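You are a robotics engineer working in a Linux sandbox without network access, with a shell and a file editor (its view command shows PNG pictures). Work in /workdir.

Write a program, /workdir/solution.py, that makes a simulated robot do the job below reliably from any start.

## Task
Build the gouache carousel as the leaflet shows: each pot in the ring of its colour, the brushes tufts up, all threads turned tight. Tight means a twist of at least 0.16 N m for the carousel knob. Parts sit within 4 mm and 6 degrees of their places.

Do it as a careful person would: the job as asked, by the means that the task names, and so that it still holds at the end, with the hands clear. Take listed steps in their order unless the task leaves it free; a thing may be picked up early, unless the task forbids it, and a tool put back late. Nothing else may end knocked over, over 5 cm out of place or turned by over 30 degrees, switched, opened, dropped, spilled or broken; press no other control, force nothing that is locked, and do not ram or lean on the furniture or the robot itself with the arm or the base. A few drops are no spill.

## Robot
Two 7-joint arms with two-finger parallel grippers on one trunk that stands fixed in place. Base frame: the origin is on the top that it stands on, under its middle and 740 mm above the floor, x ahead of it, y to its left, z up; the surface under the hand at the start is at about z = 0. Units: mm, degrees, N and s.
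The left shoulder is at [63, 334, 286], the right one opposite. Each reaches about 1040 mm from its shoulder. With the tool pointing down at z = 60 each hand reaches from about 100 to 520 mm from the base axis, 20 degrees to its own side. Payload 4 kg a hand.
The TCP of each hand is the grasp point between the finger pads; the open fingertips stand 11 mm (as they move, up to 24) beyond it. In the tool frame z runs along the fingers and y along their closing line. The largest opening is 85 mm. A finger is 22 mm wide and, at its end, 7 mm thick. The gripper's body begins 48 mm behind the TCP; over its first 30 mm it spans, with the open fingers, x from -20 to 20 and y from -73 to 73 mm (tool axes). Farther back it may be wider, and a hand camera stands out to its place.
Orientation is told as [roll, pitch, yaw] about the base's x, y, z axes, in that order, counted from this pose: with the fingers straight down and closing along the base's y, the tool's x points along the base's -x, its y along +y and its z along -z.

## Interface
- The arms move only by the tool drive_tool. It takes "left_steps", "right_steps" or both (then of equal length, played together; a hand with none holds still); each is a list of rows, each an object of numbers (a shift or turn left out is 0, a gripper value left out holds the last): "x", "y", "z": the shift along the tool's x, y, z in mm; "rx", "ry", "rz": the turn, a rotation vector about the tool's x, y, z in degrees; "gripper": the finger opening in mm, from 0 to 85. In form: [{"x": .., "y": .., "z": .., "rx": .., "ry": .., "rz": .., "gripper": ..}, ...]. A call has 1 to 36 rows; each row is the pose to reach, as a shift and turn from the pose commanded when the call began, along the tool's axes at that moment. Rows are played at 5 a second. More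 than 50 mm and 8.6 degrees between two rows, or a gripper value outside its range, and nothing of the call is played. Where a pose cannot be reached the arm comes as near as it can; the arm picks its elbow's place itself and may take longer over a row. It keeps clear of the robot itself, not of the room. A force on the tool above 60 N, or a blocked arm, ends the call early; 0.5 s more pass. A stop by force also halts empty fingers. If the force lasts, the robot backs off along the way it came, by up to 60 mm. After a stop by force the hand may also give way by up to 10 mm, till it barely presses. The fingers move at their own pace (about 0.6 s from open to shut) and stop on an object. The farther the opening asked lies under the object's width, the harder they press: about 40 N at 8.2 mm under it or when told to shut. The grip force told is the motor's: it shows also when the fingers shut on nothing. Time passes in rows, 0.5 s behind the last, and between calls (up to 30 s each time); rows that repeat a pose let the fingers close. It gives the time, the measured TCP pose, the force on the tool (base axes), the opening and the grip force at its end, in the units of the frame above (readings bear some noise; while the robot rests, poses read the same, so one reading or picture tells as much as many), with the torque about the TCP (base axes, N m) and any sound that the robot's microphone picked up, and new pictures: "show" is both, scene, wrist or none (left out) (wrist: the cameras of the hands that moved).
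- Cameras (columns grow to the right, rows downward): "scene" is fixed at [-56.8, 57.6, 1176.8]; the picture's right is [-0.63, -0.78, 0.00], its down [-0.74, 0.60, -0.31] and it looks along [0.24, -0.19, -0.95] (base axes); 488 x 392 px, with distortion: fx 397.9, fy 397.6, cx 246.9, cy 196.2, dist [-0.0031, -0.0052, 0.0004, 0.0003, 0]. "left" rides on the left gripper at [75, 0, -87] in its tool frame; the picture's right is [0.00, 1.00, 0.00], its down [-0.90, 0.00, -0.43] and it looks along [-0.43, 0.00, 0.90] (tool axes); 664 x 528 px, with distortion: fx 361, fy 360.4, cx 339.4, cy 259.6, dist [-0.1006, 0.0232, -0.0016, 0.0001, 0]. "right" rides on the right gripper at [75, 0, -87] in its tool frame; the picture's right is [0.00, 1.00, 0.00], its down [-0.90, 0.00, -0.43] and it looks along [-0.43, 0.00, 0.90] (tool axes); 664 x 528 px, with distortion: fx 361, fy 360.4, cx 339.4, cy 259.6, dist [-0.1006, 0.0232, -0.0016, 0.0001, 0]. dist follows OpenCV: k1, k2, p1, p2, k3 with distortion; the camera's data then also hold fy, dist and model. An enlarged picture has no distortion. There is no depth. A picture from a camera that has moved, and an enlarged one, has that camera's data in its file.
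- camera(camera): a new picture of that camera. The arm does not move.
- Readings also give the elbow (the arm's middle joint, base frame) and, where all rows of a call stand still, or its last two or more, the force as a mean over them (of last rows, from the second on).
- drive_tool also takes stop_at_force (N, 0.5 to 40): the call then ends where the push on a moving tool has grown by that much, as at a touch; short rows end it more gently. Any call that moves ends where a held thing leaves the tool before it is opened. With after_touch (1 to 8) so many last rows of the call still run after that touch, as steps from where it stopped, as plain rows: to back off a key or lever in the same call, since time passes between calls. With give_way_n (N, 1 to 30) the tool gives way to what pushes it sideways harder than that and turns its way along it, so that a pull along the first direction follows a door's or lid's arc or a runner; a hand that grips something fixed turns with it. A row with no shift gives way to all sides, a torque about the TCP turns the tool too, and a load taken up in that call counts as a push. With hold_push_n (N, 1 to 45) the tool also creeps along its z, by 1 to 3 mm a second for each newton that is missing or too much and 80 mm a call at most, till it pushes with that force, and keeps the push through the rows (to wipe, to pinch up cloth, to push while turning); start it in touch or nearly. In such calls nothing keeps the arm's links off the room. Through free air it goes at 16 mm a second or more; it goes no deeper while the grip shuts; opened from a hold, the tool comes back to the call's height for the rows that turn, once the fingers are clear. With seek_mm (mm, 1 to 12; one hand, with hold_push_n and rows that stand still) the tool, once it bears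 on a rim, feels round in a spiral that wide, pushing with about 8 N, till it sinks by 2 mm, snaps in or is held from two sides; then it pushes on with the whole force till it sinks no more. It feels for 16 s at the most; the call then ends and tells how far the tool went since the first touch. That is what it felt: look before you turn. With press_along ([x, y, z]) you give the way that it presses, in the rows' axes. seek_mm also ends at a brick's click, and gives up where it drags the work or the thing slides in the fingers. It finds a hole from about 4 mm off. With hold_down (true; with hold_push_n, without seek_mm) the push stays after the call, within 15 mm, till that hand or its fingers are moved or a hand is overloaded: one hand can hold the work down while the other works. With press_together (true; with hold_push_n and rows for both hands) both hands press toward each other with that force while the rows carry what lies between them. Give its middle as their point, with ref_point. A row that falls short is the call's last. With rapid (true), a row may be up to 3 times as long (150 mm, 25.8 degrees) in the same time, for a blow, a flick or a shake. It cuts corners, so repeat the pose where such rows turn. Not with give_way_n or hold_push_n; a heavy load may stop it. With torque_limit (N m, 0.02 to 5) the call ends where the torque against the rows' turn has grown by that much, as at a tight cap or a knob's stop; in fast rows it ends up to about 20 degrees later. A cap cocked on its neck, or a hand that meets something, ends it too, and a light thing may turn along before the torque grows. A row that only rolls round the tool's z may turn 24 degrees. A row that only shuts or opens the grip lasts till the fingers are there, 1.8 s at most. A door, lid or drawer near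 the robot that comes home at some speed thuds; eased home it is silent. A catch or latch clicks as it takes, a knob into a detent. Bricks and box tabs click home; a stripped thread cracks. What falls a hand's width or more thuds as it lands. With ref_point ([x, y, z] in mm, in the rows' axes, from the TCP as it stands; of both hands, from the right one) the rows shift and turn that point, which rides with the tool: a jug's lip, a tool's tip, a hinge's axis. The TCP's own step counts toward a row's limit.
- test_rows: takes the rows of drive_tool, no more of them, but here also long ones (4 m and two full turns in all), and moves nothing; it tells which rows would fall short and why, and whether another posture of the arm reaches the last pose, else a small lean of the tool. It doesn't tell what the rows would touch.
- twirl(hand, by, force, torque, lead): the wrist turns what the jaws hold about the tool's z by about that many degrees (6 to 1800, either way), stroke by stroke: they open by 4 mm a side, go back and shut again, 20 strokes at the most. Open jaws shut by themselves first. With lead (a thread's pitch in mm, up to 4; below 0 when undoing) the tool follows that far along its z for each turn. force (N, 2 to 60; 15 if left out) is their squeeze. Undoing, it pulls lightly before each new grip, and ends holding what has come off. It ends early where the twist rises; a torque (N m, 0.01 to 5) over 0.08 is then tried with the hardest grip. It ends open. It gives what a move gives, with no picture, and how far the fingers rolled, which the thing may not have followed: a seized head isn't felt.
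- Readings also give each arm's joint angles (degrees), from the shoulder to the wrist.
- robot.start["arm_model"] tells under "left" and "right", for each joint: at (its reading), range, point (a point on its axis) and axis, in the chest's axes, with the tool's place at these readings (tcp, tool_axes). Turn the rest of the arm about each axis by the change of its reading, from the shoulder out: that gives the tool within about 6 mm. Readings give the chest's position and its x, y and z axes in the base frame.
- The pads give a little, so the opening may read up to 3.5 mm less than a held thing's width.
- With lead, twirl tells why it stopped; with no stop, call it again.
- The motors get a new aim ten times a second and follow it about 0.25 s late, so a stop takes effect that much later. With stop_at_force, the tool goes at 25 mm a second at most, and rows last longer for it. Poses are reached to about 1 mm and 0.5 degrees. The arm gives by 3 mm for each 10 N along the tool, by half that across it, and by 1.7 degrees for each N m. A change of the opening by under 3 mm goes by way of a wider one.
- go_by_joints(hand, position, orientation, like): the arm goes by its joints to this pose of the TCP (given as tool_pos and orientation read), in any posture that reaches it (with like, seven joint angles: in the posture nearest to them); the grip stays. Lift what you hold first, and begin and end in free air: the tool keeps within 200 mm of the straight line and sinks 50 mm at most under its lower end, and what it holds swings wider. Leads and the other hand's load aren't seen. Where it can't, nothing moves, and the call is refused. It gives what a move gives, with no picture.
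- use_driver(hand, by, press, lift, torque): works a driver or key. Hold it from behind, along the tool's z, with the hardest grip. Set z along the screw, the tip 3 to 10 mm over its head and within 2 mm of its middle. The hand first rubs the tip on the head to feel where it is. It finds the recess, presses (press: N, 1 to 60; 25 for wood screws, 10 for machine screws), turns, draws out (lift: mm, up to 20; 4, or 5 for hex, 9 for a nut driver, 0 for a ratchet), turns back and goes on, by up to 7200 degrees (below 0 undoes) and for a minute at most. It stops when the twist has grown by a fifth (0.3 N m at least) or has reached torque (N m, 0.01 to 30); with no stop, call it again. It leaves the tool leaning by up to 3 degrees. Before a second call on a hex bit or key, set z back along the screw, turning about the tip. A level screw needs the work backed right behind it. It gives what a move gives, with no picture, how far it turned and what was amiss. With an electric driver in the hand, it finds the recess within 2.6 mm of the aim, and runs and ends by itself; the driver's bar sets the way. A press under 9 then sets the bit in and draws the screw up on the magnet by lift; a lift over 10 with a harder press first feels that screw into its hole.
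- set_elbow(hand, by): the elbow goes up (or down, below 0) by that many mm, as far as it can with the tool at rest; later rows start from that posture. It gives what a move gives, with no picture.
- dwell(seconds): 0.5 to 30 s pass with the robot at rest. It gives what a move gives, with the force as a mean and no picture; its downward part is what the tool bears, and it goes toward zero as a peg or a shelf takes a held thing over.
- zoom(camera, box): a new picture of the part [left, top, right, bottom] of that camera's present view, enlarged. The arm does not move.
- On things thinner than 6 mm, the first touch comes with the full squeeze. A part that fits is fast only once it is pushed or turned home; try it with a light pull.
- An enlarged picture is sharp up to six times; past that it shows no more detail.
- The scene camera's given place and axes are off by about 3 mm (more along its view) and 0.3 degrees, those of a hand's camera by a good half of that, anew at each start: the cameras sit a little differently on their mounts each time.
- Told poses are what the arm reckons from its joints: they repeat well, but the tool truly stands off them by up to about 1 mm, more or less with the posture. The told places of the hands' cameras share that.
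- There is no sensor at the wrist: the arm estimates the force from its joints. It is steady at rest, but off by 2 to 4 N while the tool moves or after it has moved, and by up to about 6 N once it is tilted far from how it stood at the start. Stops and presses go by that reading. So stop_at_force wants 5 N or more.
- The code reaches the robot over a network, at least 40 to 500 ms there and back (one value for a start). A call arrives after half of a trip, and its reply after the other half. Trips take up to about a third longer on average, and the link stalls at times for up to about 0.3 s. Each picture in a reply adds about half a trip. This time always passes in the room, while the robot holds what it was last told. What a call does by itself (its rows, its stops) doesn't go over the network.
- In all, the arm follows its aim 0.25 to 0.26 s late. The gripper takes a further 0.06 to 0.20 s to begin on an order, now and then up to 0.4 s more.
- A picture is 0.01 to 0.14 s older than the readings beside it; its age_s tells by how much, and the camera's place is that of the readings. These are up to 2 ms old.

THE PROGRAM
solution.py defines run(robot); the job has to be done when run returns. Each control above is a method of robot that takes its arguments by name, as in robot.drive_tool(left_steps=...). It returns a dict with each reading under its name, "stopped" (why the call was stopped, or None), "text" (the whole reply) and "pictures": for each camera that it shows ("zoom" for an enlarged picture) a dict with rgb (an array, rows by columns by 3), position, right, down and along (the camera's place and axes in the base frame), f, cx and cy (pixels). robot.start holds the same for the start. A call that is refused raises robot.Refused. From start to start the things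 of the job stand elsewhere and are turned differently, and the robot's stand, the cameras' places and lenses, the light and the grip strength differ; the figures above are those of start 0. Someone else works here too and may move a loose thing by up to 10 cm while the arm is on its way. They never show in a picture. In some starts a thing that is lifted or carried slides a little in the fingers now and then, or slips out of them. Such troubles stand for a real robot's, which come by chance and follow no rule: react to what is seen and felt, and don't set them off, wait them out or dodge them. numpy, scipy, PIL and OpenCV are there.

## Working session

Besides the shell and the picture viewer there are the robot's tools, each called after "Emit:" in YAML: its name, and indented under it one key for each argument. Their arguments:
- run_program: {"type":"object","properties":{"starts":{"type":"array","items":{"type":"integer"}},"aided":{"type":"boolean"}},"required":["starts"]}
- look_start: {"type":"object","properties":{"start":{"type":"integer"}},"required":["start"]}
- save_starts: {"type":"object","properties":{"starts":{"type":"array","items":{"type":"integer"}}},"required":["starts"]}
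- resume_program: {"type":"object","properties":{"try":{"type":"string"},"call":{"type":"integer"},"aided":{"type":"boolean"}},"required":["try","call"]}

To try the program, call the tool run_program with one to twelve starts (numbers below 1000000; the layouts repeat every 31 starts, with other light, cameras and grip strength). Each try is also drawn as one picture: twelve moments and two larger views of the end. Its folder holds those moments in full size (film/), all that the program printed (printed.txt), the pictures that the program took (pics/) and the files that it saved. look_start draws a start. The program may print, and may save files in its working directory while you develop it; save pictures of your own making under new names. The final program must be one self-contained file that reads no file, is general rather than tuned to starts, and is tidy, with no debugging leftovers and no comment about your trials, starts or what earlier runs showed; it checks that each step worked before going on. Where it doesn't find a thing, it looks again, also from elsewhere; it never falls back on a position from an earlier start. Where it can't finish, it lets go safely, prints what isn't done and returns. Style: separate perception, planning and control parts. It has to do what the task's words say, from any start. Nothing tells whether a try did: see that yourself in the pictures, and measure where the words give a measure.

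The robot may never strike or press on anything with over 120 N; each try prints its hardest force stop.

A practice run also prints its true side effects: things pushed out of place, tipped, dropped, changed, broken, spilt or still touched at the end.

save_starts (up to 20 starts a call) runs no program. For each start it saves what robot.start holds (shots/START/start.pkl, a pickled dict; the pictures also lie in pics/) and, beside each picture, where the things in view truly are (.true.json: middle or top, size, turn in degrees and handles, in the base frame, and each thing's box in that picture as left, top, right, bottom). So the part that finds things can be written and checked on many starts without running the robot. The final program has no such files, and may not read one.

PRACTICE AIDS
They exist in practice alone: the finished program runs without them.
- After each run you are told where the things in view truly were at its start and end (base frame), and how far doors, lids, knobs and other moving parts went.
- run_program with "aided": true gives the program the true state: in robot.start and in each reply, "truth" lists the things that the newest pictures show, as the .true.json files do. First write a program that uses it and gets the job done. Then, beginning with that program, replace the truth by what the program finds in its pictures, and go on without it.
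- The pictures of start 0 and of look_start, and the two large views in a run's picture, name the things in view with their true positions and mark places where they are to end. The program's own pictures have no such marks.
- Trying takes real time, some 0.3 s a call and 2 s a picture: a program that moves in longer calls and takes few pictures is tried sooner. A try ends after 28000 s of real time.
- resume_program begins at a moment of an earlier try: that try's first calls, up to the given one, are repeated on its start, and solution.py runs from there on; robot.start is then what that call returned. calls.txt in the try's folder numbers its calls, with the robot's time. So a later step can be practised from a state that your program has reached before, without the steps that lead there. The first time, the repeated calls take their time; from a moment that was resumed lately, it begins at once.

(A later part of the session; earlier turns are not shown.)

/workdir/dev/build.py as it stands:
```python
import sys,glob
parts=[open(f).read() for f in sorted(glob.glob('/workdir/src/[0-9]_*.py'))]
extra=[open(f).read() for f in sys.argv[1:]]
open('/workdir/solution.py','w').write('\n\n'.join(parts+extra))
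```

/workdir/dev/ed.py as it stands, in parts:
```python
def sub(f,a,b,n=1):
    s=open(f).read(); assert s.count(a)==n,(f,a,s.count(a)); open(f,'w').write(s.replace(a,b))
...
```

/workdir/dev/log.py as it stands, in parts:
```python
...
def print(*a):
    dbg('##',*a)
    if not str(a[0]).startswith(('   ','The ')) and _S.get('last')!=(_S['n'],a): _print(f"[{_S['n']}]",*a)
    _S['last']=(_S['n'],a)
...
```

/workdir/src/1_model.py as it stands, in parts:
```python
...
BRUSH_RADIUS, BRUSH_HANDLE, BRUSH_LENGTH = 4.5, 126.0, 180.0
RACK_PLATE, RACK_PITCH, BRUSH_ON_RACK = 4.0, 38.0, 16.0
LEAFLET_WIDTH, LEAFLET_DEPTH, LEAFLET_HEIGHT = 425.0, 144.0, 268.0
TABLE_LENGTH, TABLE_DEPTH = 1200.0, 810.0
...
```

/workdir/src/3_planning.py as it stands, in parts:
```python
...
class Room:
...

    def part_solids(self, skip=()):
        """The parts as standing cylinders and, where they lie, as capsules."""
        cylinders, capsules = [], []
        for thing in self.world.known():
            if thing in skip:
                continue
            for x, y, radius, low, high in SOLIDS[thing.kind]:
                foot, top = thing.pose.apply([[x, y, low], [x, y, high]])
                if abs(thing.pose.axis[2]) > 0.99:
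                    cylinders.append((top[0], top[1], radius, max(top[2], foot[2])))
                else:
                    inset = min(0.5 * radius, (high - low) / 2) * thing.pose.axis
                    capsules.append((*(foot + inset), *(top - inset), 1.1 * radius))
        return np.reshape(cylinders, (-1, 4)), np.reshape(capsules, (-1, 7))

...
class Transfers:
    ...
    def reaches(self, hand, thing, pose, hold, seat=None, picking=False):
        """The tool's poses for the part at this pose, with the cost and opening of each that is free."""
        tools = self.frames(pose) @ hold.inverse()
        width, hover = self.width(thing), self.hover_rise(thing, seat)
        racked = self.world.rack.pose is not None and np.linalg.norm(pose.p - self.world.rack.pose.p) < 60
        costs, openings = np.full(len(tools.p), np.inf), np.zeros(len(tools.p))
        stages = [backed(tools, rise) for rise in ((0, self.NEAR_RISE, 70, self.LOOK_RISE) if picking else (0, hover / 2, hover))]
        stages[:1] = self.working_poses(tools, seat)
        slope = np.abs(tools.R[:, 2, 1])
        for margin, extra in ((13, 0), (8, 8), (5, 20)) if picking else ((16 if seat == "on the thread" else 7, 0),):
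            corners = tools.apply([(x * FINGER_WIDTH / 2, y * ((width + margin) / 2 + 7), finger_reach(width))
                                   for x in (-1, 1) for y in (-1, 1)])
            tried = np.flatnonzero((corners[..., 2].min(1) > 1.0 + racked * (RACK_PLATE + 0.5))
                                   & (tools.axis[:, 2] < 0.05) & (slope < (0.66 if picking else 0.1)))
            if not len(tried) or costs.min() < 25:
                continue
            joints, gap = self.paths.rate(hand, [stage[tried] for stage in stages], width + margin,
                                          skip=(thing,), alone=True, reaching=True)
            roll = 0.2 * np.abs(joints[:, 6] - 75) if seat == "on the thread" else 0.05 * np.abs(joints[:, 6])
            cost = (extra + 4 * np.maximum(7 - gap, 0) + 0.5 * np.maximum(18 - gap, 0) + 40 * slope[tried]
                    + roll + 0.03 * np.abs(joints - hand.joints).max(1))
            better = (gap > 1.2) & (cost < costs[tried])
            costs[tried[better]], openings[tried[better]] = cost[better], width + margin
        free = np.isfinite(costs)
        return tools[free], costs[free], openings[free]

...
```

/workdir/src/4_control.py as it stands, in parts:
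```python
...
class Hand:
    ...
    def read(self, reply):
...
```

```bash
cd /workdir && sed -n 390,769p src/2_perception.py
```

```text
    best = (0.0, hold)
    for slide, spin in itertools.product((0, 4, 8, 13, 18), spins):
        guess = thing.at(Pose(held.p - slide * UP, held.R @ turn(UP, spin)))
        support = fit([view], guess, spread, view.tool.R, reaches=(4, 2.5, 1.5, 0.8, 0.5, 0.4))
        if support > best[0] + 0.05:
            best = (support, view.tool.inverse() @ guess.pose)
        if support > 0.7:
            break
    return best[::-1]


def likeness(colours):
    """How well each colour fits each paint, from 0 to 1, whether that is lit from above or by the table."""
    levels, index = np.unique(np.round(np.log(colours.reshape(-1, 3) + 8) / 0.04), axis=0, return_inverse=True)
    colours = np.maximum(np.exp(0.04 * levels) - 8, 0)
    lights = [(level * (WOOD / WOOD[1]) ** bounce, cost) for level, bounce, cost in ((1, 0, 0), (0.75, 0.25, 0.5), (0.6, 0.5, 3))]
    misfits = [paint_misfit(colours, name, 0.5, 90) if name == "wood" else
               np.min([paint_misfit(colours / light, name, 0.2) + cost for light, cost in lights], 0) for name in PAINT_NAMES]
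    return np.exp(-np.float32(misfits).T / 10)[index.ravel()]


class Clues:
    """For each paint, where a view shows it though nothing known accounts for it (1), or shows something else (-1)."""

    def __init__(self, view, world, but):
        self.view = view
        likes = likeness(view.coarse_rgb / view.light()).reshape(*view.clear.shape, -1)
        self.depth = np.float32(np.linalg.norm(view.coarse_places - view.pose.p, axis=-1))
        judged = world.on_table(view.coarse_places, 6.0)
        accounted = likes[..., PAINT_NAMES.index("wood")]
        for thing in world.known(but):
            points, _, _, paints, shapes = skin(thing.kind, thing.paint, 2.5)
            points = thing.pose.apply(points)
            for shape in np.unique(shapes):
                depth = self.depth_of(points[shapes == shape])
                covered = cv2.dilate(np.uint8(depth < 1e4), np.ones((3, 3), np.uint8)) > 0
                accounted = np.maximum(accounted, covered * likes[..., np.unique(paints[shapes == shape])].max(-1))
                self.depth, judged = np.minimum(self.depth, depth), judged | covered
        self.evidence = (likes - accounted[..., None]) * (judged & view.clear)[..., None]

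    def cells(self, points):
        """The coarse cells in which the points show, and whether they lie in the picture at all."""
        pixels = self.view.project(points)
        column, row = (np.clip(pixels[..., i], 0, self.view.size[i] - 1).astype(int) // 4 for i in (0, 1))
        return row, column, ((pixels >= 0) & (pixels < self.view.size)).all(-1)

    def depth_of(self, points):
        row, column, inside = self.cells(points)
        depth = np.full(self.depth.shape, 1e4, np.float32)
        np.minimum.at(depth, (row[inside], column[inside]), np.linalg.norm(points[inside] - self.view.pose.p, axis=1))
        return cv2.morphologyEx(depth, cv2.MORPH_OPEN, np.ones((3, 3), np.uint8))

    def in_view(self, points):
        """The cells of the points, and whether nothing known hides them."""
        row, column, inside = self.cells(points)
        return row, column, inside & (np.linalg.norm(points - self.view.pose.p, axis=-1) < self.depth[row, column] + 6)

    def traces(self, thing):
        """Where any paint of the thing shows unaccounted for."""
        return self.evidence[..., np.unique(skin(thing.kind, thing.paint, 2.5).paints)].max(-1)

    def suspects(self, thing):
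        """Places at which the thing may be, likeliest first."""
        size = 3.0 if thing.kind == "brush" else 0.6 * thing.radius
        own = self.evidence[..., PAINT_NAMES.index(thing.paint)]
        width = size * self.view.focal[0] / 4 / np.median(self.depth)
        traces, own = (cv2.GaussianBlur(np.float32(np.maximum(image, 0)), (0, 0), width) for image in (self.traces(thing), own))
        score = np.sqrt(traces * np.maximum(own, 0.03))
        rows, columns = np.nonzero((score >= cv2.dilate(score, np.ones((15, 15), np.uint8))) & (score > 0.1))
        order = np.argsort(-score[rows, columns])
        rows, columns = rows[order], columns[order]
        return self.view.pose.p + self.view.coarse_rays[rows, columns] * (self.depth[rows, columns, None] - min(thing.radius, 20))


def resemblance(clues, thing, poses):
    """How far the clues bear the thing out at each of a stack of poses, from -1 to 1."""
    points, normals, areas, paints, _ = skin(thing.kind, thing.paint, {"wheel": 14.0, "base": 12.0}.get(thing.kind, 5.0))
    points, normals = poses.apply(points), normals @ np.swapaxes(poses.R, -1, -2)
    total, seen = 0.0, 0.0
    for clue in clues:
        row, column, shown = clue.in_view(points)
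        facing = areas * np.maximum((normals * unit(clue.view.pose.p - points)).sum(-1), 0)
        total += (facing * shown * clue.evidence[row, column, paints]).sum(-1)
        seen += facing.sum(-1)
    return total / seen - 0.04 * np.maximum(-points[..., 2].min(-1) - 1, 0)


def likely_poses(clues, thing, place):
    """Poses near the place that fit the clues, best first, from a random search that starts where they agree."""
    random = np.random.default_rng(0)
    reach = max(thing.radius, thing.height * 0.8) + 35
    spots = random.uniform([*(place[:2] - reach), 0], [*(place[:2] + reach), max(place[2], 40) + 70], (300000, 3))
    agreement = 0.0
    for clue in clues:
        row, column, shown = clue.in_view(spots)
        agreement += shown * clue.traces(thing)[row, column]
    spots = spots[np.argsort(-agreement)[:max(30, (agreement > 0.6 * agreement.max()).sum())]]
    first, second = random.choice(spots, (2, 1500))
    if thing.kind in ("wheel", "base"):
        axes = unit(UP + random.normal(0, 0.15, first.shape))
        middles = spots.mean(0) + random.normal(0, 12, first.shape)
    else:
        axes = unit(first - second + random.normal(0, 1, first.shape))
        middles = (first + second) / 2 + axes * random.normal(0, thing.height / 6, (len(axes), 1))
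    across = unit(np.cross(axes, random.normal(0, 1, axes.shape)))
    turns = np.stack([across, np.cross(axes, across), axes], -1)

    def poses(middles, turns):
        return Pose(middles - thing.height / 2 * turns[..., 2], turns)

    scores = resemblance(clues, thing, poses(middles, turns))
    lever = math.hypot(thing.radius, thing.height / 2) * 0.6
    for count, step in zip((40,) * 6 + (20,) * 8, np.geomspace(7, 0.8, 14)):
        best = np.argsort(-scores)[:count]
        middles, turns, scores = middles[best], turns[best], scores[best]
        steps = step * random.uniform(0.2, 1, (count, 20, 1))
        new_middles = middles[:, None] + steps * random.normal(0, 1, (count, 20, 3))
        new_turns = Rotation.from_rotvec((steps / lever * random.normal(0, 1, (count, 20, 3))).reshape(-1, 3)).as_matrix()
        new_turns = new_turns.reshape(count, 20, 3, 3) @ turns[:, None]
        new_middles[:, :2], new_turns[:, :2] = middles[:, None], turns[:, None] @ turn(X, [0, 180])
        new_scores = resemblance(clues, thing, poses(new_middles, new_turns))
        best = np.arange(count), new_scores.argmax(1)
        middles, turns, scores = new_middles[best], new_turns[best], new_scores[best]
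    chosen = []
    for i in np.argsort(-scores):
        if all(np.linalg.norm(middles[i] - middles[j]) + lever * np.linalg.norm(turns[i, :, 2] - turns[j, :, 2]) > 4 for j in chosen):
            chosen.append(i)
    return [poses(middles[i], turns[i] @ flip) for i in chosen[:4] for flip in turn(X, [0, 180])]


class World:
    """What is known of the parts, kept up to date from pictures."""

    # For each kind that stands: the height and radius of its top edge, and where its colour shows.
    TOPS = {"pot": (40.0, 17.0, disc(0, 11)), "cup": (40.0, 20.5, disc(0, 14)),
            "knob": (32.0, 18.3, disc(0, 10) + 4 * UP), "bearing": (10.0, 27.0, disc(11, 22)),
            "base": (12.0, BASE_RADIUS, disc(30, 65))}

    def __init__(self):
        self.base, self.rack = Thing("base"), Thing("rack", "brush rack")
        self.bearing = Thing("bearing", "bearing ring", ["on the base"])
        self.wheel = Thing("wheel", "wheel", ["on the bearing"])
        self.knob = Thing("knob", "knob", ["on the thread"])
        self.cups = [Thing("cup", "rinsing cup", CUP_SEATS) for _ in CUP_SEATS]
        self.pots = [Thing("pot", f"{colour} pot", [colour], colour) for colour in POT_ORDER]
        self.brushes = [Thing("brush", "brush", TUBES) for _ in TUBES]
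        self.parts = [self.base, self.bearing, self.wheel, self.knob, *self.cups, *self.pots, *self.brushes]
        self.things = self.parts + [self.rack]
        self.table = np.array([[-80.0, -800.0], [760.0, 850.0]])

    def known(self, but=None):
        return [thing for thing in self.things if thing.pose is not None and thing is not but]

    def on_table(self, place, margin=0.0):
        return (place[..., :2] > self.table[0] + margin).all(-1) & (place[..., :2] < self.table[1] - margin).all(-1)

    def seat_pose(self, seat):
        """Where the foot of a part is when it sits in this seat."""
        if seat in SEATS:
            return Pose(self.wheel.pose.apply(SEATS[seat][0] + WHEEL_FLOOR * UP))
        return Pose(self.base.pose.p + SPINDLE_SEATS[seat] * UP)

    def free_seats(self, thing):
        """The seats that the thing could go into now."""
        below = self.base if thing in (self.bearing, self.wheel) else self.wheel
        if below.pose is None or (below is self.wheel and below.seat is None):
            return []
        return [seat for seat in thing.seats if all(part.seat != seat for part in self.parts)]

    def reseat(self):
        """Lets the parts that are built in follow the base and the wheel."""
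        for thing in self.parts:
            if thing.seat is not None and thing is not self.wheel:
                thing.pose = self.seat_pose(thing.seat)

    def shows(self, views, thing):
        """Whether one of the views has a good sight of the place where the thing should be."""
        if thing.kind == "brush":
            points = thing.pose.apply(np.linspace(0, BRUSH_HANDLE, 20)[:, None] * UP)
        elif thing.upright:
            points = thing.pose.apply(disc(thing.radius, thing.radius) + SOLIDS[thing.kind][0][4] * UP)
        else:
            points = thing.middle + disc(0, thing.radius + 5)
        others = self.known(but=thing)
        return any(steepness(view, thing.middle) > 0.15
                   and np.mean(view.shows(view.project(points)) & ~screened(points, view.pose.p, others)) > 0.9
                   for view in views)

    def update(self, views, centre=None, span=300.0):
        """Checks the loose parts against the views and notes new ones; one that should show and does not is lost."""
        low, high = self.table if centre is None else np.clip([centre[:2] - span, centre[:2] + span], *self.table)
        sheet = Sheet(low - 30, high + 30, 2.0)
        loose = [thing for thing in self.parts if thing.seat is None and not thing.lost]
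        if self.bearing.seat is not None:
            loose.remove(self.base)
        expected = [thing for thing in loose if thing.pose is not None and self.shows(views, thing)
                    and (thing.middle[:2] > low).all() and (thing.middle[:2] < high).all()]
        standing = [thing for thing in loose if thing.pose is None or thing.standing]
        found = self.find_wheel(views, sheet) if self.wheel.pose is None and self.wheel in loose else []
        for kinds in (["base"], ["pot", "cup", "knob", "bearing"]):
            found += self.find_standing(views, sheet, [thing for thing in standing if thing.kind in kinds])
        found += self.find_brushes(views, sheet)
        for thing in expected:
            if thing.kind not in self.TOPS or not thing.standing or thing not in found and thing.kind != "pot":
                if self.still_there(views, thing):
                    found.append(thing)
            if thing not in found:
                thing.lose()
        return found

    def find_wheel(self, views, sheet):
        wheel = self.wheel
        for place in sheet.peaks(roundness(views, sheet, WHEEL_FLOOR, WHEEL_RADIUS), 0.3, 60)[0][:3]:
            guess = wheel.at(Pose(place, turn(UP, wheel_turn(views, place))))
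            if fit_on_table(views, guess) > 0.4:
                wheel.pose = guess.pose
                return [wheel]
        return []

    def still_there(self, views, thing):
        """Whether the views show a thing about where it was, and if so puts its pose right."""
        starts = [thing.pose, *(thing.pose.shifted(by) for by in 4 * heading(np.arange(0, 360, 60.0)))]
        if thing is self.wheel:
            starts[1:1] = [thing.pose @ Pose(0 * UP, turn(UP, angle)) for angle in (-3, 3, -6, 6)]
        support, pose = 0.45, None
        for guess in map(thing.at, starts):
            merit = fit_on_table(views, guess, self.known(but=thing))
            if merit > support:
                support, pose = merit + 0.05, guess.pose
            if merit > 0.7:
                break
        if pose is not None:
            thing.pose = pose
            self.follow_rack(thing)
        return pose is not None

    def follow_rack(self, brush):
        """Puts the rack's pose right by that of a brush that lies in one of its slots."""
        if brush.kind == "brush" and self.rack.pose is not None:
            along, across, level = self.rack.pose.inverse().apply(brush.pose.p)
            slot = RACK_PITCH * np.clip(round(across / RACK_PITCH), -1, 1)
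            if np.abs([along, across - slot, level - BRUSH_ON_RACK]).max() < 8 and angle_between(brush.pose.axis, self.rack.pose.R[:, 0]) < 5:
                self.rack.pose = Pose(brush.pose.p * [1, 1, 0], turn(UP, azimuth(brush.pose.axis))) @ Pose(-slot * Y)

    def find_standing(self, views, sheet, sought):
        """Matches round top edges and their colours with the parts sought, surest match first."""
        matches = []
        large = [thing for thing in (self.wheel, self.base) if thing.pose is not None and thing not in sought]
        for kind in sorted({thing.kind for thing in sought}):
            things = [thing for thing in sought if thing.kind == kind]
            level, radius, patch = self.TOPS[kind]
            for place, score in zip(*sheet.peaks(roundness(views, sheet, level, radius), 0.42, 20)):
                if not self.on_table(place) or any(
                        np.hypot(*(place - thing.pose.p)[:2]) < thing.radius + 5 for thing in large):
                    continue
                misfits = colour_misfits(views, place + level * UP + patch, [thing.paint for thing in things],
                                         0.3 if kind in ("cup", "base") else 0.11)
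                for thing, misfit in zip(things, misfits):
                    cost = misfit + 30 * max(0.8 - score, 0)
                    if thing.pose is not None:
                        cost += -6 if np.linalg.norm(place - thing.pose.p) < 8 else 100
                    matches.append((cost, thing, place))
        found = []
        for cost, thing, place in sorted(matches, key=lambda match: match[0]):
            if cost > 17 or thing in found or any(
                    np.linalg.norm(place - other.pose.p) < 0.8 * (thing.radius + other.radius) for other in found):
                continue
            guess = thing.at(Pose(place))
            if fit_on_table(views, guess, self.known(but=thing)) < (0.3 if thing.pose is None else 0.2):
                continue
            if thing.pose is None or self.shows(views, thing):
                thing.pose = guess.pose
            found.append(thing)
        return found

    def find_brushes(self, views, sheet):
        """Finds the brushes that have not been seen yet, and by them their rack."""
        missing, found = [brush for brush in self.brushes if brush.pose is None and not brush.lost], []
        for level in (BRUSH_ON_RACK, BRUSH_RADIUS):
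            for pose in brush_guesses(views, sheet, level)[:6] if missing else ():
                guess = Thing("brush", pose=pose)
                if (missing and over_rack(views, pose) == (level == BRUSH_ON_RACK) and fit_on_table(views, guess) > 0.3
                        and all(np.linalg.norm(guess.middle - other.middle) > 25 for other in self.known(but=self.rack))):
                    found.append(missing.pop())
                    found[-1].pose = guess.pose
        racked = [brush for brush in self.brushes if brush.pose is not None and abs(brush.pose.p[2] - BRUSH_ON_RACK) < 1]
        if found and racked:
            self.rack.pose = Pose(np.mean([brush.pose.p for brush in racked], 0) * [1, 1, 0],
                                  turn(UP, azimuth(sum(brush.pose.axis for brush in racked))))
        return found

    def recognise(self, clues, thing, place):
        """The likeliest pose of a thing near the place, its merit by colours and edges, and its lead over unlike poses."""
        seats = [self.seat_pose(seat) for seat in self.free_seats(thing) if thing is not self.wheel]
        views, others, results = [clue.view for clue in clues], self.known(but=thing), []
        poses = likely_poses(clues, thing, place)
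        levelled = [thing.at(pose).squared() for pose in poses[:4]]
        poses += [guess.pose.raised(-guess.lowest) for guess in levelled if guess.lowest < 15]
        for pose in poses + [seat for seat in seats if np.linalg.norm(seat.p - place) < 80]:
            guess = thing.at(pose)
            support = fit(views, guess, [3, 3, 3, 6, 6, 6], others=others, reaches=(4, 2.5, 1.5, 1.2, 0.8, 0.6))
            results.append((min(resemblance(clues, guess, guess.pose) + support, 2.4 * support), guess.pose))
        merit, pose = max(results, key=lambda result: result[0])
        unlike = [worth for worth, other in results if 40 < angle_between(other.axis, pose.axis) < (140 if thing is self.bearing else 181)]
        return pose, merit, merit - max(unlike, default=0.0)

    def accept(self, clues, thing, pose):
        """Notes a recognised part; a pot is taken for the one whose colour it shows best."""
        if thing.kind == "pot":
            thing = max((pot for pot in self.pots if pot.seat is None),
                        key=lambda pot: resemblance(clues, pot, pose) + 0.12 * (pot.pose is None))
        thing.pose = pose
        self.settle(thing)

    def settle(self, thing):
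        """Takes a part that is all but in a seat, or all but squarely on the table, to be just so."""
        if thing.kind == "bearing" and thing.pose.axis[2] < 0:
            thing.pose = thing.pose @ Pose(thing.height * UP, turn(X, 180))
        slant, square = angle_between(thing.pose.axis, UP), thing.squared()
        if angle_between(thing.pose.axis, square.pose.axis) < (2 if thing.kind in ("brush", "wheel") else 6) and abs(square.lowest) < 3:
            thing.pose = square.pose.raised(-square.lowest)
        for seat in self.free_seats(thing):
            if thing is not self.knob and slant < 4 and np.linalg.norm(thing.pose.p - self.seat_pose(seat).p) < 3:
                thing.seat = seat
                self.reseat()

    def refine(self, view, thing, whole):
        """Pins down a thing that a hand is about to take; whole, all round it is looked over too."""
        known = self.known()
        found = self.update([view], thing.middle, 160.0) if whole else []
        if thing not in found and (thing.pose is None or not self.still_there([view], thing)):
            thing.lose()
        for other in known:
            if other.lost:
                raise Trouble(f"the {other.name} is not where it was")

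    def rings_shown(self, view):
        """How many of the wheel's coloured rings the view has a good sight of."""
        rings = self.wheel.pose.apply(np.array([SEATS[colour][0] + 19 * UP for colour in RING_COLOURS]))
        return np.sum(view.covers(rings) > 0.3)

    def track(self, view, carried=()):
        """Follows the carousel: its base or, once that is on, its wheel, which is free to turn."""
        body, level = (self.wheel, WHEEL_LEVEL) if self.wheel.seat is not None else (self.base, 0.0)
        others = self.known(but=body) + list(carried)
        if len(match_edges(view, body, others, 4)[0]) < 30:
            return

        def places():
            yield body.pose.p * [1, 1, 0]
            sheet = Sheet(body.pose.p[:2] - 280, body.pose.p[:2] + 280, 2.0)
            yield from sheet.peaks(roundness([view], sheet, level + SOLIDS[body.kind][0][4], body.radius), 0.3, 60)[0][:2]

        for place in places():
            angles = [azimuth(body.pose.R[:, 0])]
            if body is self.wheel and self.rings_shown(view) > 2:
                angles.append(wheel_turn([view], place + level * UP))
                if angle_between(*heading(np.array(angles))) > 8:
                    del angles[0]
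            for angle in angles:
                guess = body.at(Pose(place + level * UP, turn(UP, angle)))
                spread = [3, 3, 0.7, 0.3, 0.3, 3] if body is self.wheel else [3, 3, 0.5, 0, 0, 0]
                if fit([view], guess, spread, others=others, reaches=(4, 2.5, 1.2, 0.8, 0.5)) > 0.4:
                    self.base.pose = Pose(guess.pose.p - level * UP)
                    body.pose = guess.pose
                    self.reseat()
                    return
        raise Trouble("the carousel was not seen clearly")

    def knob_on_spindle(self, view):
        """Whether the view shows the knob on the spindle, however far it is turned down."""
        return any(fit([view], self.knob.at(self.knob.pose.raised(rise)), [1, 1, 3, 2, 2, 0]) > 0.42 for rise in (0, 4, 8))

    def looks_seated(self, view, thing):
        """Whether the view shows a built-in part where it belongs, and the right way up."""
        guess = thing.at(thing.pose)
        support = fit([view], guess, [0.7, 0.7, 3, 1, 1, 0], others=self.known(but=thing), reaches=(3, 2, 1.2, 0.8))
        clues = [Clues(view, self, thing)]
        upright, inverted = (resemblance(clues, thing, thing.pose @ flip) for flip in (Pose(0 * UP), Pose(thing.height * UP, turn(X, 180))))
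        return support > 0.42 and -4 < guess.pose.p[2] - thing.pose.p[2] < 2.2 and upright > max(inverted - 0.1, -0.15)
```

```bash
cd /workdir && cat dev/t34.py; echo ------; cat dev/t33.py; echo -----; cat dev/chaos.py; echo -----; cat dev/log.py; cat dev/ed.py; cat dev/ev.py; cat dev/load.py
```

```text
exec(open('/workdir/dev/load.py').read())
v,W,A,h,tr=lk('015_start21',685); T=Transfers(A.room,A.paths); b=[b for b in W.brushes if b.seat is None][0]; R=A.room
print(b.pose.p,b.pose.axis,b.lowest,W.rack.pose.p,azimuth(W.rack.pose.R[:,0]))
pk=T.picker(b); print(sorted({(g.station) for g in T.grips(b,b.pose,None) for hh in A.hands if len(pk(hh,g)[1])}))
for st in (30,88,124,141):
    g=Grip(0,90,st,0,2.5); tools=T.frames(b.pose)@T.hold(b,g).inverse(); i=tools.axis[:,2].argmin(); tool=tools[i]
    corners=tool.apply([(x*11,y*(14/2+7),finger_reach(9)) for x in(-1,1) for y in (-1,1)])
    for hh in A.hands:
        q,sp=hh.arm.inverse(tool); c,r=R.body(hh,q,14,None); gp=R.part_distance(c,(b,))-r; k=gp.argmin()
        print(st,hh.side,'spare',sp.round(),'corner',corners[:,2].min().round(1),'gap',gp[k].round(1),c[k].round(),r[k])
------
exec(open('/workdir/dev/load.py').read())
import re
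for run in ('012_start4','014_start15','014_start1','014_start7','015_start3','015_start10','015_start18'):
    L=open(rdir(run)+'/log.txt').read().split('\n'); ns=[]; arm=False
    for l in L:
        if 'takes the brush' in l: arm=True
        if arm and 'fit_in_hand' in l: ns.append(int(l[1:].split()[0])); arm=False
    for n in ns:
        v,W,A,h,tr=lk(run,n); b,hold=h.load
        if b.kind!='brush': continue
        H,s=fit_in_hand(v,b,hold); d=H.p-hold.p; print(run[4:],n,hold.p[[0,2]].round(),f'{s:.2f} along {d@hold.axis:.1f} perp {d@np.cross(Y,hold.axis):.1f} lat {d[1]:.1f} rot {rv(H.R@hold.R.T)[1]:.1f}')
def rec(run,ns,name,place):
    C=[]
    for n in ns:
        v,W,A,h,tr=lk(run,n); t=[t for t in W.parts if t.name==name and t.pose is None][0]; C.append(Clues(v,W,t)); t0=time.time()
        p,m,l=W.recognise(C,t,np.array(place)); print(n,t.at(p).middle,p.axis,round(m,2),round(l,2),round(time.time()-t0,1)); place=t.at(p).middle
rec('015_start10',(52,55,58),'bearing ring',[156,71,20.]); rec('015_start10',(88,91,94),'bearing ring',[160,68,20.]); rec('015_start21',(616,619,622),'brush',[366,226,4.])
v,W,A,h,tr=lk('015_start21',685); T=Transfers(A.room,A.paths); b=[b for b in W.brushes if b.seat is None][0]; t0=time.time()
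t=T.choose([b]); print(t.thing.name,t.cost,t.pick.p,t.goal.p,time.time()-t0)
-----
# ---- dev: practice drops (opens the gripper mid-carry) ----
import zlib
_C={'rng':None,'drops':0,'armed':None}
_P=dict(pot=0.22,cup=0.3,brush=0.3,knob=0.4,bearing=0.4,wheel=0.25); _MAX=5
_travel=Arms.travel
def _travel2(s,hand,pose,then=()):
    if _C['rng'] is None: _C['rng']=np.random.default_rng(zlib.crc32(repr([h.robot.start[h.side+'_tool_pos'] for h in s.hands]).encode())+_SALT)
    rng=_C['rng']
    if hand.load is not None and _C['drops']<_MAX and not getattr(hand.load[0],'dropped',0) and rng.random()<_P[hand.load[0].kind]:
        goal=hand.arm.inverse(pose)[0]; route=s.paths.route(hand,goal,alone=True); s.make_way(hand,[hand.joints,*route])
        Q=[hand.joints,*route]; u=rng.uniform(0,1)*(len(Q)-1); k=int(u)
        for q in Q[1:k+1]: hand.hop(q)
        hand.hop(Q[k]+(u-k)*(Q[k+1]-Q[k])); _C['drops']+=1; hand.load[0].dropped=1
        print(f"DROP {hand.load[0].name} at {hand.carried.middle.round()}")
        w=Transfers.width(hand.load[0]); r=hand.robot
        r.drive_tool(**{hand.side+'_steps':[{'gripper':min(w+6,85.)}]*3}); r.drive_tool(**{hand.side+'_steps':[{'gripper':max(w-10,0.)}]*3})
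        hand.hop(Q[k]+min(u-k+0.25,1)*(Q[k+1]-Q[k]))
    return _travel(s,hand,pose,then)
Arms.travel=_travel2
_SALT=0
-----
# ---- dev logging ----
import pickle,time,traceback
np.set_printoptions(precision=2,suppress=True,linewidth=170)
_LOG=open('log.txt','w',buffering=1); _S={'n':0,'t':0,'truth':None,'cpu':time.process_time()}
_print=print
def dbg(*a): _print(f"[{_S['n']} {_S['t']:.0f}s]",*a,file=_LOG)
def print(*a):
    dbg('##',*a)
    if not str(a[0]).startswith(('   ','The ')) and _S.get('last')!=(_S['n'],a): _print(f"[{_S['n']}]",*a)
    _S['last']=(_S['n'],a)
class _Robot:
    def __init__(s,r): s._r=r; s.start=r.start; s.Refused=r.Refused
    def __getattr__(s,name):
        f=getattr(s._r,name)
        def g(**k):
            cpu=time.process_time()-_S['cpu']; _S['n']+=1
            try: r=f(**k)
            except s.Refused as e: dbg(name,'REFUSED',e,k if name!='drive_tool' else '',_S.get('q')); _print(_S['n'],'REFUSED'); raise
            _S['cpu']=time.process_time(); _S['t']=r.get('t',_S['t'])
            _S['q']=(r.get('left_joint angles'),r.get('right_joint angles'))
            if r.get('truth'): _S['truth']=r['truth']
            side=k.get('hand') or ('left' if 'left_steps' in k else 'right')
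            a={x:(f"{len(v)}x"+str({i:round(j,1) for i,j in v[-1].items() if abs(j)>0.05}) if x.endswith('steps') else v) for x,v in k.items() if x not in('position','orientation','like','hand')}
            err=''
            if f'{side}_tool_pos' in r:
                M=Pose(r[f'{side}_tool_pos'],Rotation.from_euler('xyz',r[f'{side}_orientation'],degrees=True).as_matrix()@REST_AXES); C=_S.get(side)
                if name=='go_by_joints': C=Pose(k['position'],Rotation.from_euler('xyz',k['orientation'],degrees=True).as_matrix()@REST_AXES)
                elif name=='drive_tool' and C and not r['stopped'] and 'hold_push_n' not in k:
                    w=k[f'{side}_steps'][-1]; C=C@Pose([w.get(c,0) for c in 'xyz'],Rotation.from_rotvec([w.get('r'+c,0) for c in 'xyz'],degrees=True).as_matrix())
                else: C=M
                _S[side]=C; err=f"e{(M.p-C.p).round(1)}{_rv(M.R@C.R.T).round(1)}"
            if f'{side}_tool_pos' in r: dbg(name[:5],side[0],*[f"{x}={v}" if not x.endswith('steps') else v for x,v in a.items()],'->',r[f'{side}_tool_pos'],err,'F',r[f'{side}_force'],'Tz',r[f'{side}_ft_torque'][2],'w',r[f'{side}_grip_width'],r[f'{side}_grip_force'],r['stopped'] or '',f'cpu{cpu:.1f}' if cpu>1 else '',{x:v for x,v in r.items() if 'sound' in x or 'heard' in x} or '')
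            if r.get('stopped') or name=='twirl' or 'seek_mm' in k: dbg('TEXT',' | '.join(l for l in r['text'].split('\n') if not l.startswith(('left_','right_','chest','t:'))))
            return r
        return g
_look=Arms.look
def _look2(s,hand):
    pic=hand.picture(); B=s.room.blockers(hand); W=s.room.world
    pp=lambda P: P and (P.p,P.R)
    pickle.dump(dict(pic={**pic,'rgb':cv2.imencode('.png',np.asarray(pic['rgb']))[1]},side=hand.side,tool=pp(hand.pose),mount=pp(hand.mount),blockers=B.astype(np.float32),
        things=[(pp(t.pose),t.seat,t.last_seen) for t in W.things],table=W.table,room=(s.room.far_wall,s.room.left_wall,s.room.leaflet),
        hands=[(h.joints,pp(h.pose),h.opening,pp(h.mount),h.load and (W.things.index(h.load[0]),pp(h.load[1]))) for h in s.hands],truth=_S['truth'],arm={k:v for k,v in hand.robot.start.items() if k not in('pictures','truth')}),open(f"look{_S['n']:04d}.pkl",'wb'))
    return View(pic,hand.pose,hand.mount,B)
Arms.look=_look2
def _wrap(obj,name,fmt):
    f=getattr(obj,name) if not isinstance(obj,dict) else obj[name]
    def g(*a,**k):
        r=f(*a,**k)
        try: dbg('  ',name,fmt(r,*a,**k))
        except Exception as e: dbg('fmt',name,repr(e))
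        return r
    if isinstance(obj,dict): obj[name]=g
    else: setattr(obj,name,g)
_rv=lambda R: Rotation.from_matrix(R).as_rotvec(degrees=True)
_wrap(globals(),'fit_in_hand',lambda r,v,t,h,*a,**k: f"sup {r[1]:.2f} d {r[0].p-h.p} rot {_rv(r[0].R@h.R.T)} hold {r[0].p}")
_wrap(World,'track',lambda r,W,v,*a: f"base {W.base.pose.p} "+(f"wheel yaw {azimuth(W.wheel.pose.R[:,0]):.2f} axis {np.degrees(W.wheel.pose.axis[:2])}" if W.wheel.seat else ''))
_wrap(World,'refine',lambda r,W,v,t,**k: f"{t.pose.p} truth {[x['centre'] for x in _S['truth'] or [] if np.linalg.norm(x['centre']-t.middle)<20]} mid {t.middle}")
_wrap(Scout,'calibrate',lambda r,s,h: f"{h.side} {(CAMERA_MOUNT.inverse()@h.mount).p} {_rv((CAMERA_MOUNT.inverse()@h.mount).R)} base {s.world.base.pose.p}")
_wrap(Transfers,'choose',lambda r,*a: f"cost {r.cost:.0f} lean {angle_between(r.pick.axis,-UP):.0f}/{angle_between(r.place.axis,-UP):.0f} opening {r.opening}")
_wrap(World,'recognise',lambda r,W,c,t,p: f"{t.name} n{len(c)} at {p} -> mid {t.at(r[0]).middle} axis {r[0].axis} merit {r[1]:.2f} lead {r[2]:.2f} truth {[(x['name'],x['centre']) for x in _S['truth'] or [] if np.linalg.norm(x['centre']-t.at(r[0]).middle)<20]}")
def _seated(r,W,view,thing):
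    guess=thing.at(thing.pose); sup=fit([view], guess, [0.7, 0.7, 3, 1, 1, 0], others=W.known(but=thing), reaches=(3, 2, 1.2, 0.8))
    return f"{thing.name} {r} sup {sup:.2f} d {guess.pose.p-thing.pose.p}"
_wrap(World,'looks_seated',_seated)
_wrap(Hand,'twist',lambda r,h: f"{r:.3f}")
_lose=Thing.lose
def _lose2(t):
    if t.pose is not None: dbg('   lose',t.name,t.middle,traceback.extract_stack()[-2].name)
    _lose(t)
Thing.lose=_lose2
_run=run
def run(robot):
    try: _run(_Robot(robot))
    except Exception: dbg(traceback.format_exc()); _print(traceback.format_exc()[-900:])
    _print('calls',_S['n'],'t',_S['t'],'cpu',round(time.process_time()))
def sub(f,a,b,n=1):
    s=open(f).read(); assert s.count(a)==n,(f,a,s.count(a)); open(f,'w').write(s.replace(a,b))
M,P,L,C,J=('/workdir/src/'+x for x in ('1_model.py','2_perception.py','3_planning.py','4_control.py','5_job.py'))
import sys,re
run,a,b=sys.argv[1],int(sys.argv[2]),int(sys.argv[3]); pat=sys.argv[4] if len(sys.argv)>4 else '##|recognise|refine|lose|choose|REFUSED|fit_in|seated|stopped'
for l in open(f'/workdir/runs/{run}/log.txt'):
    m=re.match(r'\[(\d+) ',l)
    if m and a<=int(m.group(1))<=b and re.search(pat,l): print(re.sub(r' +',' ',l.rstrip())[:215])
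import glob,pickle,sys,time
for f in sorted(glob.glob('/workdir/src/[0-9]_*.py')): exec(compile(open(f).read(),f,'exec'))
exec(open('/workdir/dev/fake.py').read())
np.set_printoptions(precision=2,suppress=True,linewidth=170)
SURVEYS=sorted(glob.glob('/workdir/runs/009_*/survey.pkl')+glob.glob('/workdir/runs/010_*/survey.pkl'),key=lambda f:int(f.split('start')[1].split('/')[0]))
def cap2balls(caps):
    out=[]
    for c in caps:
        a,b,r=np.array(c[:3]),np.array(c[3:6]),c[6]
        out+=[(*p,r) for p in np.linspace(a,b,2+int(2*np.linalg.norm(b-a)/r))]
    return np.array(out)
def survey(f):
    d=pickle.load(open(f,'rb')); r=Fake(d['start']); L,R=Hand(r,'left'),Hand(r,'right'); L.partner,R.partner=R,L; room=Room([L,R],World()); views=[]; truth={}
    for s in d['shots']:
        L.joints,R.joints=s['q']; h=L if s['side']=='left' else R; P=Pose(*s['pose'])
        h.pose=P
        v=View(s['pic'],P,CAMERA_MOUNT,room.blockers(h)); v.side=s['side']; views.append(v)
        for t in s['truth']:
            n=t['name'].replace('small ','').replace(' gouache pot','')
            truth[(n,tuple(t['centre']))]=t
    return views,[(n,np.array(c),t) for (n,c),t in truth.items()],room
def save(name,ims,cols=None,scale=1):
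    ims=[np.clip(i,0,255).astype(np.uint8) for i in ims]; ims=[np.dstack([i]*3) if i.ndim==2 else i for i in ims]
    if scale!=1: ims=[cv2.resize(i,None,fx=scale,fy=scale,interpolation=cv2.INTER_AREA if scale<1 else cv2.INTER_CUBIC) for i in ims]
    cols=cols or len(ims); H=max(i.shape[0] for i in ims);W=max(i.shape[1] for i in ims)
    S=np.zeros((H*((len(ims)+cols-1)//cols),W*cols,3),np.uint8)
    for k,i in enumerate(ims): S[k//cols*H:k//cols*H+i.shape[0],k%cols*W:k%cols*W+i.shape[1]]=i
    cv2.imwrite(f'/workdir/view/{name}.png',S[...,::-1])
def ld(n):
    p=pickle.load(open(f'/workdir/runs/{n}.pkl','rb')); c=Pose(p['position'],Rotation.from_matrix(np.column_stack([p['right'],p['down'],p['along']])).as_matrix())
    return View(p,c@CAMERA_MOUNT.inverse(),CAMERA_MOUNT,np.zeros((0,4)))
def mk(kind,p,R=None,name=None):
    return Thing(kind,name or kind,paint=name,pose=Pose(p,R))
def overlay(v,things,others=(),sc=2,crop=None,found=False):
    im=cv2.resize(v.rgb*(150/np.percentile(v.rgb,80)),None,fx=sc,fy=sc,interpolation=cv2.INTER_CUBIC).clip(0,255).astype(np.uint8); allp=[]
    for t in things:
        P,r,o,c=match_edges(v,t,others,1.0); uv=(v.project(P)+.5)*sc-.5; allp.append(uv)
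        for q,oo,cc in zip(uv,o,c): cv2.circle(im,tuple((q*16).round().astype(int)),int(16*0.9),(0,255,255) if abs(oo)<1 and cc>.4 else (255,0,255),-1,cv2.LINE_AA,4)
    a=np.vstack(allp)
    if crop and len(a):
        lo=np.maximum(a.min(0)-crop,0).astype(int); hi=(a.max(0)+crop).astype(int); im=im[lo[1]:hi[1],lo[0]:hi[0]]
    return im
def layout(n):
    d=pickle.load(open('/workdir/dev/layouts.pkl','rb'))[n]; r=Fake(n); L,R=Hand(r,'left'),Hand(r,'right'); L.partner,R.partner=R,L
    W=World(); room=Room([L,R],W); room.far_wall,room.left_wall,room.leaflet=d['far'],d['left'],d['leaf']; W.table=np.array([[d['far']-TABLE_DEPTH,d['left']-TABLE_LENGTH],[d['far'],d['left']]])
    for t,p in zip(W.things,d['poses']): t.pose=p and Pose(*p)
    for h in (L,R): h.joints=np.array([0,10,0,88,0,90,0.]); h.pose=h.arm.forward(h.joints)[0]
    P=Paths(room); return W,room,P,Transfers(room,P),L,R
def rdir(run): return sorted(glob.glob(f'/workdir/runs/{run}*'),key=len)[0]
def lk(run,n):
    """restores the state at a logged look: view, world, arms, hand, truth"""
    d=pickle.load(open(f'{rdir(run)}/look{n:04d}.pkl','rb')); P=lambda p: p and Pose(*p)
    W=World(); A=Arms(Fake(d['arm']),W); W.table=d['table']; A.room.far_wall,A.room.left_wall,A.room.leaflet=d['room']
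    for t,(p,s,l) in zip(W.things,d['things']): t.pose,t.seat,t.last_seen=P(p),s,l
    for h,(q,p,o,m,ld_) in zip(A.hands,d['hands']): h.joints,h.pose,h.opening,h.mount,h.load=q,P(p),o,P(m),ld_ and (W.things[ld_[0]],P(ld_[1]))
    pic={**d['pic'],'rgb':cv2.imdecode(d['pic']['rgb'],1)}
    v=View(pic,P(d['tool']),P(d['mount']),d['blockers'].astype(float)); v.raw=pic['rgb']
    return v,W,A,getattr(A,d['side']),d['truth']
def looks(run): return sorted(int(f[-8:-4]) for f in glob.glob(f'{rdir(run)}/look*.pkl'))
rv=lambda R: Rotation.from_matrix(R).as_rotvec(degrees=True)
```

```bash
cd /workdir; python3 - <<'E'
import json,glob
f=sorted(glob.glob('shots/*/pics/*scene.true.json')+glob.glob('shots/*/*scene*.true.json'))[0]
d=json.load(open(f)); 
for t in (d if isinstance(d,list) else d.get('things',d)):
    if 'rack' in str(t) or 'brush' in str(t): print(t)
E
```

```text
(no output)
```

```bash
cd /workdir && ls shots | head -3; ls shots/0 shots/0/* | head -20; python3 - <<'E'
import json,glob
fs=sorted(glob.glob('shots/**/*.true.json',recursive=True)); print(len(fs),fs[:3])
names=set()
for f in fs:
    d=json.load(open(f))
    for t in (d if isinstance(d,list) else d.get('things',[])):
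        if t['name'] not in names and ('rack' in t['name'] or 'brush' in t['name'] or 'rest' in t['name']): print(t)
        names.add(t['name'])
print(names)
E
```

```text
0
1
10
shots/0/start.pkl

shots/0:
pics
start.pkl

shots/0/pics:
000_left.json
000_left.png
000_left.true.json
000_right.json
000_right.png
000_right.true.json
000_scene.json
000_scene.png
000_scene.true.json
93 ['shots/0/pics/000_left.true.json', 'shots/0/pics/000_right.true.json', 'shots/0/pics/000_scene.true.json']
{'name': 'gouache brush', 'centre': [180.0, 312.0, 16.0], 'size': [9.0, 9.0, 178.0], 'yaw': 20.0, 'tilt': 90, 'foot_top_z': [11.0, 22.0]}
{'small green gouache pot', 'small orange gouache pot', 'small white gouache pot', 'small black gouache pot', 'bearing ring', 'paint wheel', 'gouache brush', 'small violet gouache pot', 'small umber gouache pot', 'small scarlet gouache pot', 'small lemon gouache pot', 'small rose gouache pot', 'small cobalt gouache pot', 'small turquoise gouache pot', 'small gold gouache pot', 'rinsing cup'}
```

```bash
cd /workdir && python3 - <<'E'
exec(open('dev/ed.py').read())
sub(M,"RACK_PLATE, RACK_PITCH, BRUSH_ON_RACK = 4.0, 38.0, 16.0\n","RACK_LENGTH, RACK_WIDTH, RACK_PLATE, RACK_PITCH, BRUSH_ON_RACK = 164.0, 114.0, 4.0, 38.0, 16.0\n")
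sub(L,'''    def part_solids(self, skip=()):''','''    def ground(self, points):
        """The height of the table, or of the rack's plate, under the points."""
        rack = self.world.rack.pose
        if rack is None:
            return 0.0
        offsets = np.abs(((points - rack.p) @ rack.R)[..., :2] - [RACK_LENGTH / 2 - 6, 0])
        return (offsets < [RACK_LENGTH / 2 + 4, RACK_WIDTH / 2 + 4]).all(-1) * (RACK_PLATE + 0.5)

    def part_solids(self, skip=()):''')
sub(L,'''        racked = self.world.rack.pose is not None and np.linalg.norm(pose.p - self.world.rack.pose.p) < 60
''','')
sub(L,'''            tried = np.flatnonzero((corners[..., 2].min(1) > 1.0 + racked * (RACK_PLATE + 0.5))
''','''            tried = np.flatnonzero(((corners[..., 2] - self.room.ground(corners)).min(1) > 1.0)
''')
E
export OMP_NUM_THREADS=1; python3 dev/t34.py; python3 dev/t33.py 2>&1 | tail -14; cat dev/t13.py; cat dev/t18.py
```

```text
[271.82 177.3    4.2 ] [ 0.88  0.47 -0.  ] -0.300000000000054 [269.27 227.54   0.  ] 100.796058889122
[70.0, 88.0, 108.0, 124.0, 141.0]
30 left spare -2.0 corner 1.7 gap -6.4 [323. 158.  63.] 8.0
30 right spare 37.0 corner 1.7 gap -6.2 [324. 155.  72.] 8.0
88 left spare 3.0 corner 1.7 gap 20.0 [367. 168.  82.] 8.0
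88 right spare 45.0 corner 1.7 gap 22.1 [366. 170.  82.] 8.0
124 left spare 6.0 corner 1.7 gap 34.6 [399. 185.  82.] 8.0
124 right spare 38.0 corner 1.7 gap 36.0 [401. 182.  92.] 8.0
141 left spare 8.0 corner 1.7 gap 46.8 [417. 187.  92.] 8.0
141 right spare 33.0 corner 1.7 gap 47.9 [416. 190.  92.] 8.0
start10 778 [-79.  37.] 0.77 along -0.6 perp -0.9 lat -0.2 rot -0.3
start18 641 [72. 59.] 0.94 along 0.2 perp -0.1 lat -0.2 rot -0.0
start18 661 [-94.  37.] 0.77 along -0.9 perp -0.4 lat -0.3 rot -0.2
start18 682 [-98.  41.] 0.82 along -0.1 perp 0.6 lat -0.1 rot -0.2
52 [154.57  68.12   3.57] [-0.  0. -1.] 1.62 1.62 0.9
55 [154.55  67.86   4.88] [-0. -0.  1.] 1.57 1.57 1.8
58 [154.63  67.9    5.03] [-0.01 -0.    1.  ] 1.52 1.52 2.1
88 [154.52  69.     4.01] [-0.   -0.01 -1.  ] 1.65 1.65 0.9
91 [154.5   68.86   5.2 ] [-0.01 -0.01  1.  ] 1.57 1.57 1.5
94 [154.36  68.85   5.12] [-0. -0.  1.] 1.48 1.48 2.2
616 [351.27 219.72   2.24] [ 0.89  0.46 -0.  ] 1.42 0.64 0.8
619 [350.52 219.3    5.27] [ 0.89  0.46 -0.01] 1.3 0.52 1.3
622 [351.71 220.07   5.44] [ 0.89  0.47 -0.  ] 1.36 0.52 1.9
brush 62.24572370796532 [356.76 222.04  26.55] [295.46  78.1   30.86] 0.4079596996307373
exec(open('/workdir/dev/load.py').read())
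# dry run of the planner over whole jobs
DEBUG=globals().get('DEBUG')
def tele(h,q,pose=None):
    if h.load and W.wheel.seat and h.load[0].kind!='knob':
        m=h.arm.forward(np.linspace(h.joints,q,40))[0].apply(h.load[0].at(h.load[1]).middle); d=np.linalg.norm(np.diff(m,axis=0),axis=1); r=np.hypot(*(m-W.wheel.pose.p)[1:,:2].T)
        stat['len']+=round(d.sum()); stat['over']+=round(d[r<135].sum()); stat['in']+=round(d[r<85].sum()); stat['off']+=round(d[~W.on_table(m[1:],40)].sum())
    h.joints=np.array(q); h.pose=pose or h.arm.forward(q)[0]; stat['hops']+=1
Hand.hop=tele
if sys.argv[1]=='nd': Paths.detours=lambda *a: iter(()); del sys.argv[1]
for n in map(int,sys.argv[1:]):
    W,room,P,T,L,R=layout(n); t0=time.time(); stat={'hops':0,'len':0,'over':0,'in':0,'off':0}
    A=Arms.__new__(Arms); A.hands=[L,R]; A.room=room; A.paths=P; row=[]
    def go(h,p): h.joints=h.arm.inverse(p)[0]; h.pose=p
    def carry(m):
        h,t=m.hand,m.thing; h.opening=m.opening
        A.travel(h,backed(m.pick,105),then=[m.pick]); pk=T.follow(m,m.pick,t.pose)
        h.load=(t,T.expected_hold(t,m.pick)); t.lose(); h.opening=T.width(t)
        tool,rel=T.placement(h,m.goal,m.seat,m.place); A.travel(h,tool.raised(T.hover_rise(t,m.seat)),then=T.working_poses(tool,m.seat))
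        t.pose=tool@h.load[1]; h.load=None; t.seat=m.seat; h.opening=rel
        if t.kind=='brush' and m.seat: go(h,tool.shifted(-45*tool.axis))
        W.reseat(); T.failed.clear()
        row.append(f"{t.paint[:3]}{'' if m.seat else '*'}:{h.side[0]}{m.cost:.0f}"+(f"/{angle_between(m.place.axis,-UP):.0f}" if angle_between(m.place.axis,-UP)>1 else ''))
    def install(ts):
        while any(t.seat is None and t.pose for t in ts): carry(T.choose([t for t in ts if t.seat is None and t.pose]))
    try:
        for h in (L,R):
            for p in P.calibration_poses(h,W.base.pose.p): A.travel(h,p)
        for ts in [[W.bearing],[W.wheel],[W.knob],W.cups]+[[p] for p in W.pots]+[W.brushes]: install(ts)
    except Trouble as e:
        row.append('FAIL '+repr(e))
        if DEBUG: DEBUG(e)
    print(n,' '.join(row),stat,round(time.time()-t0),'s',flush=True)
def DEBUG(e):
    import traceback; print(''.join(traceback.format_tb(e.__traceback__)[-4:]))
    tb=e.__traceback__
    while tb.tb_next: tb=tb.tb_next
    f=tb.tb_frame.f_locals
    if 'start_gap' in f:
        h=f['hand']; print(h.side,'load',h.load,'start',f['start'],f['start_gap'],h.arm.forward(f['start'])[0].p,'goal',f['goal'],f['goal_gap'],h.arm.forward(f['goal'])[0].p,'base',W.base.pose.p,room.far_wall,room.left_wall,room.leaflet)
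        print('fails',len(T.failed))
exec(open('/workdir/dev/t13.py').read())
```

```bash
cd /workdir && export OMP_NUM_THREADS=1 && (python3 dev/t13.py $(seq 0 15) > /tmp/a.txt 2>&1 & python3 dev/t13.py $(seq 16 30) > /tmp/b.txt 2>&1; wait); cat /tmp/a.txt /tmp/b.txt | awk '{n=0; f=""; for(i=1;i<=NF;i++){ if($i ~ /\*/) n++; if($i=="FAIL") f="FAIL"}; printf "%s:%d%s(%ss) ", $1, n, f, $(NF-1)}'; grep FAIL /tmp/a.txt /tmp/b.txt; python3 dev/build.py dev/log.py dev/chaos.py
```

```text
Traceback:0(calls) File:0(ins) W,room,P,T,L,R=layout(n);:0(t0=time.time();s) ~~~~~~^^^:0(                   ~~~~~~^^^s) File:0(ins) KeyError::0(KeyError:s) Traceback:0(calls) File:0(ins) W,room,P,T,L,R=layout(n);:0(t0=time.time();s) ~~~~~~^^^:0(                   ~~~~~~^^^s) File:0(ins) KeyError::0(KeyError:s) 
```

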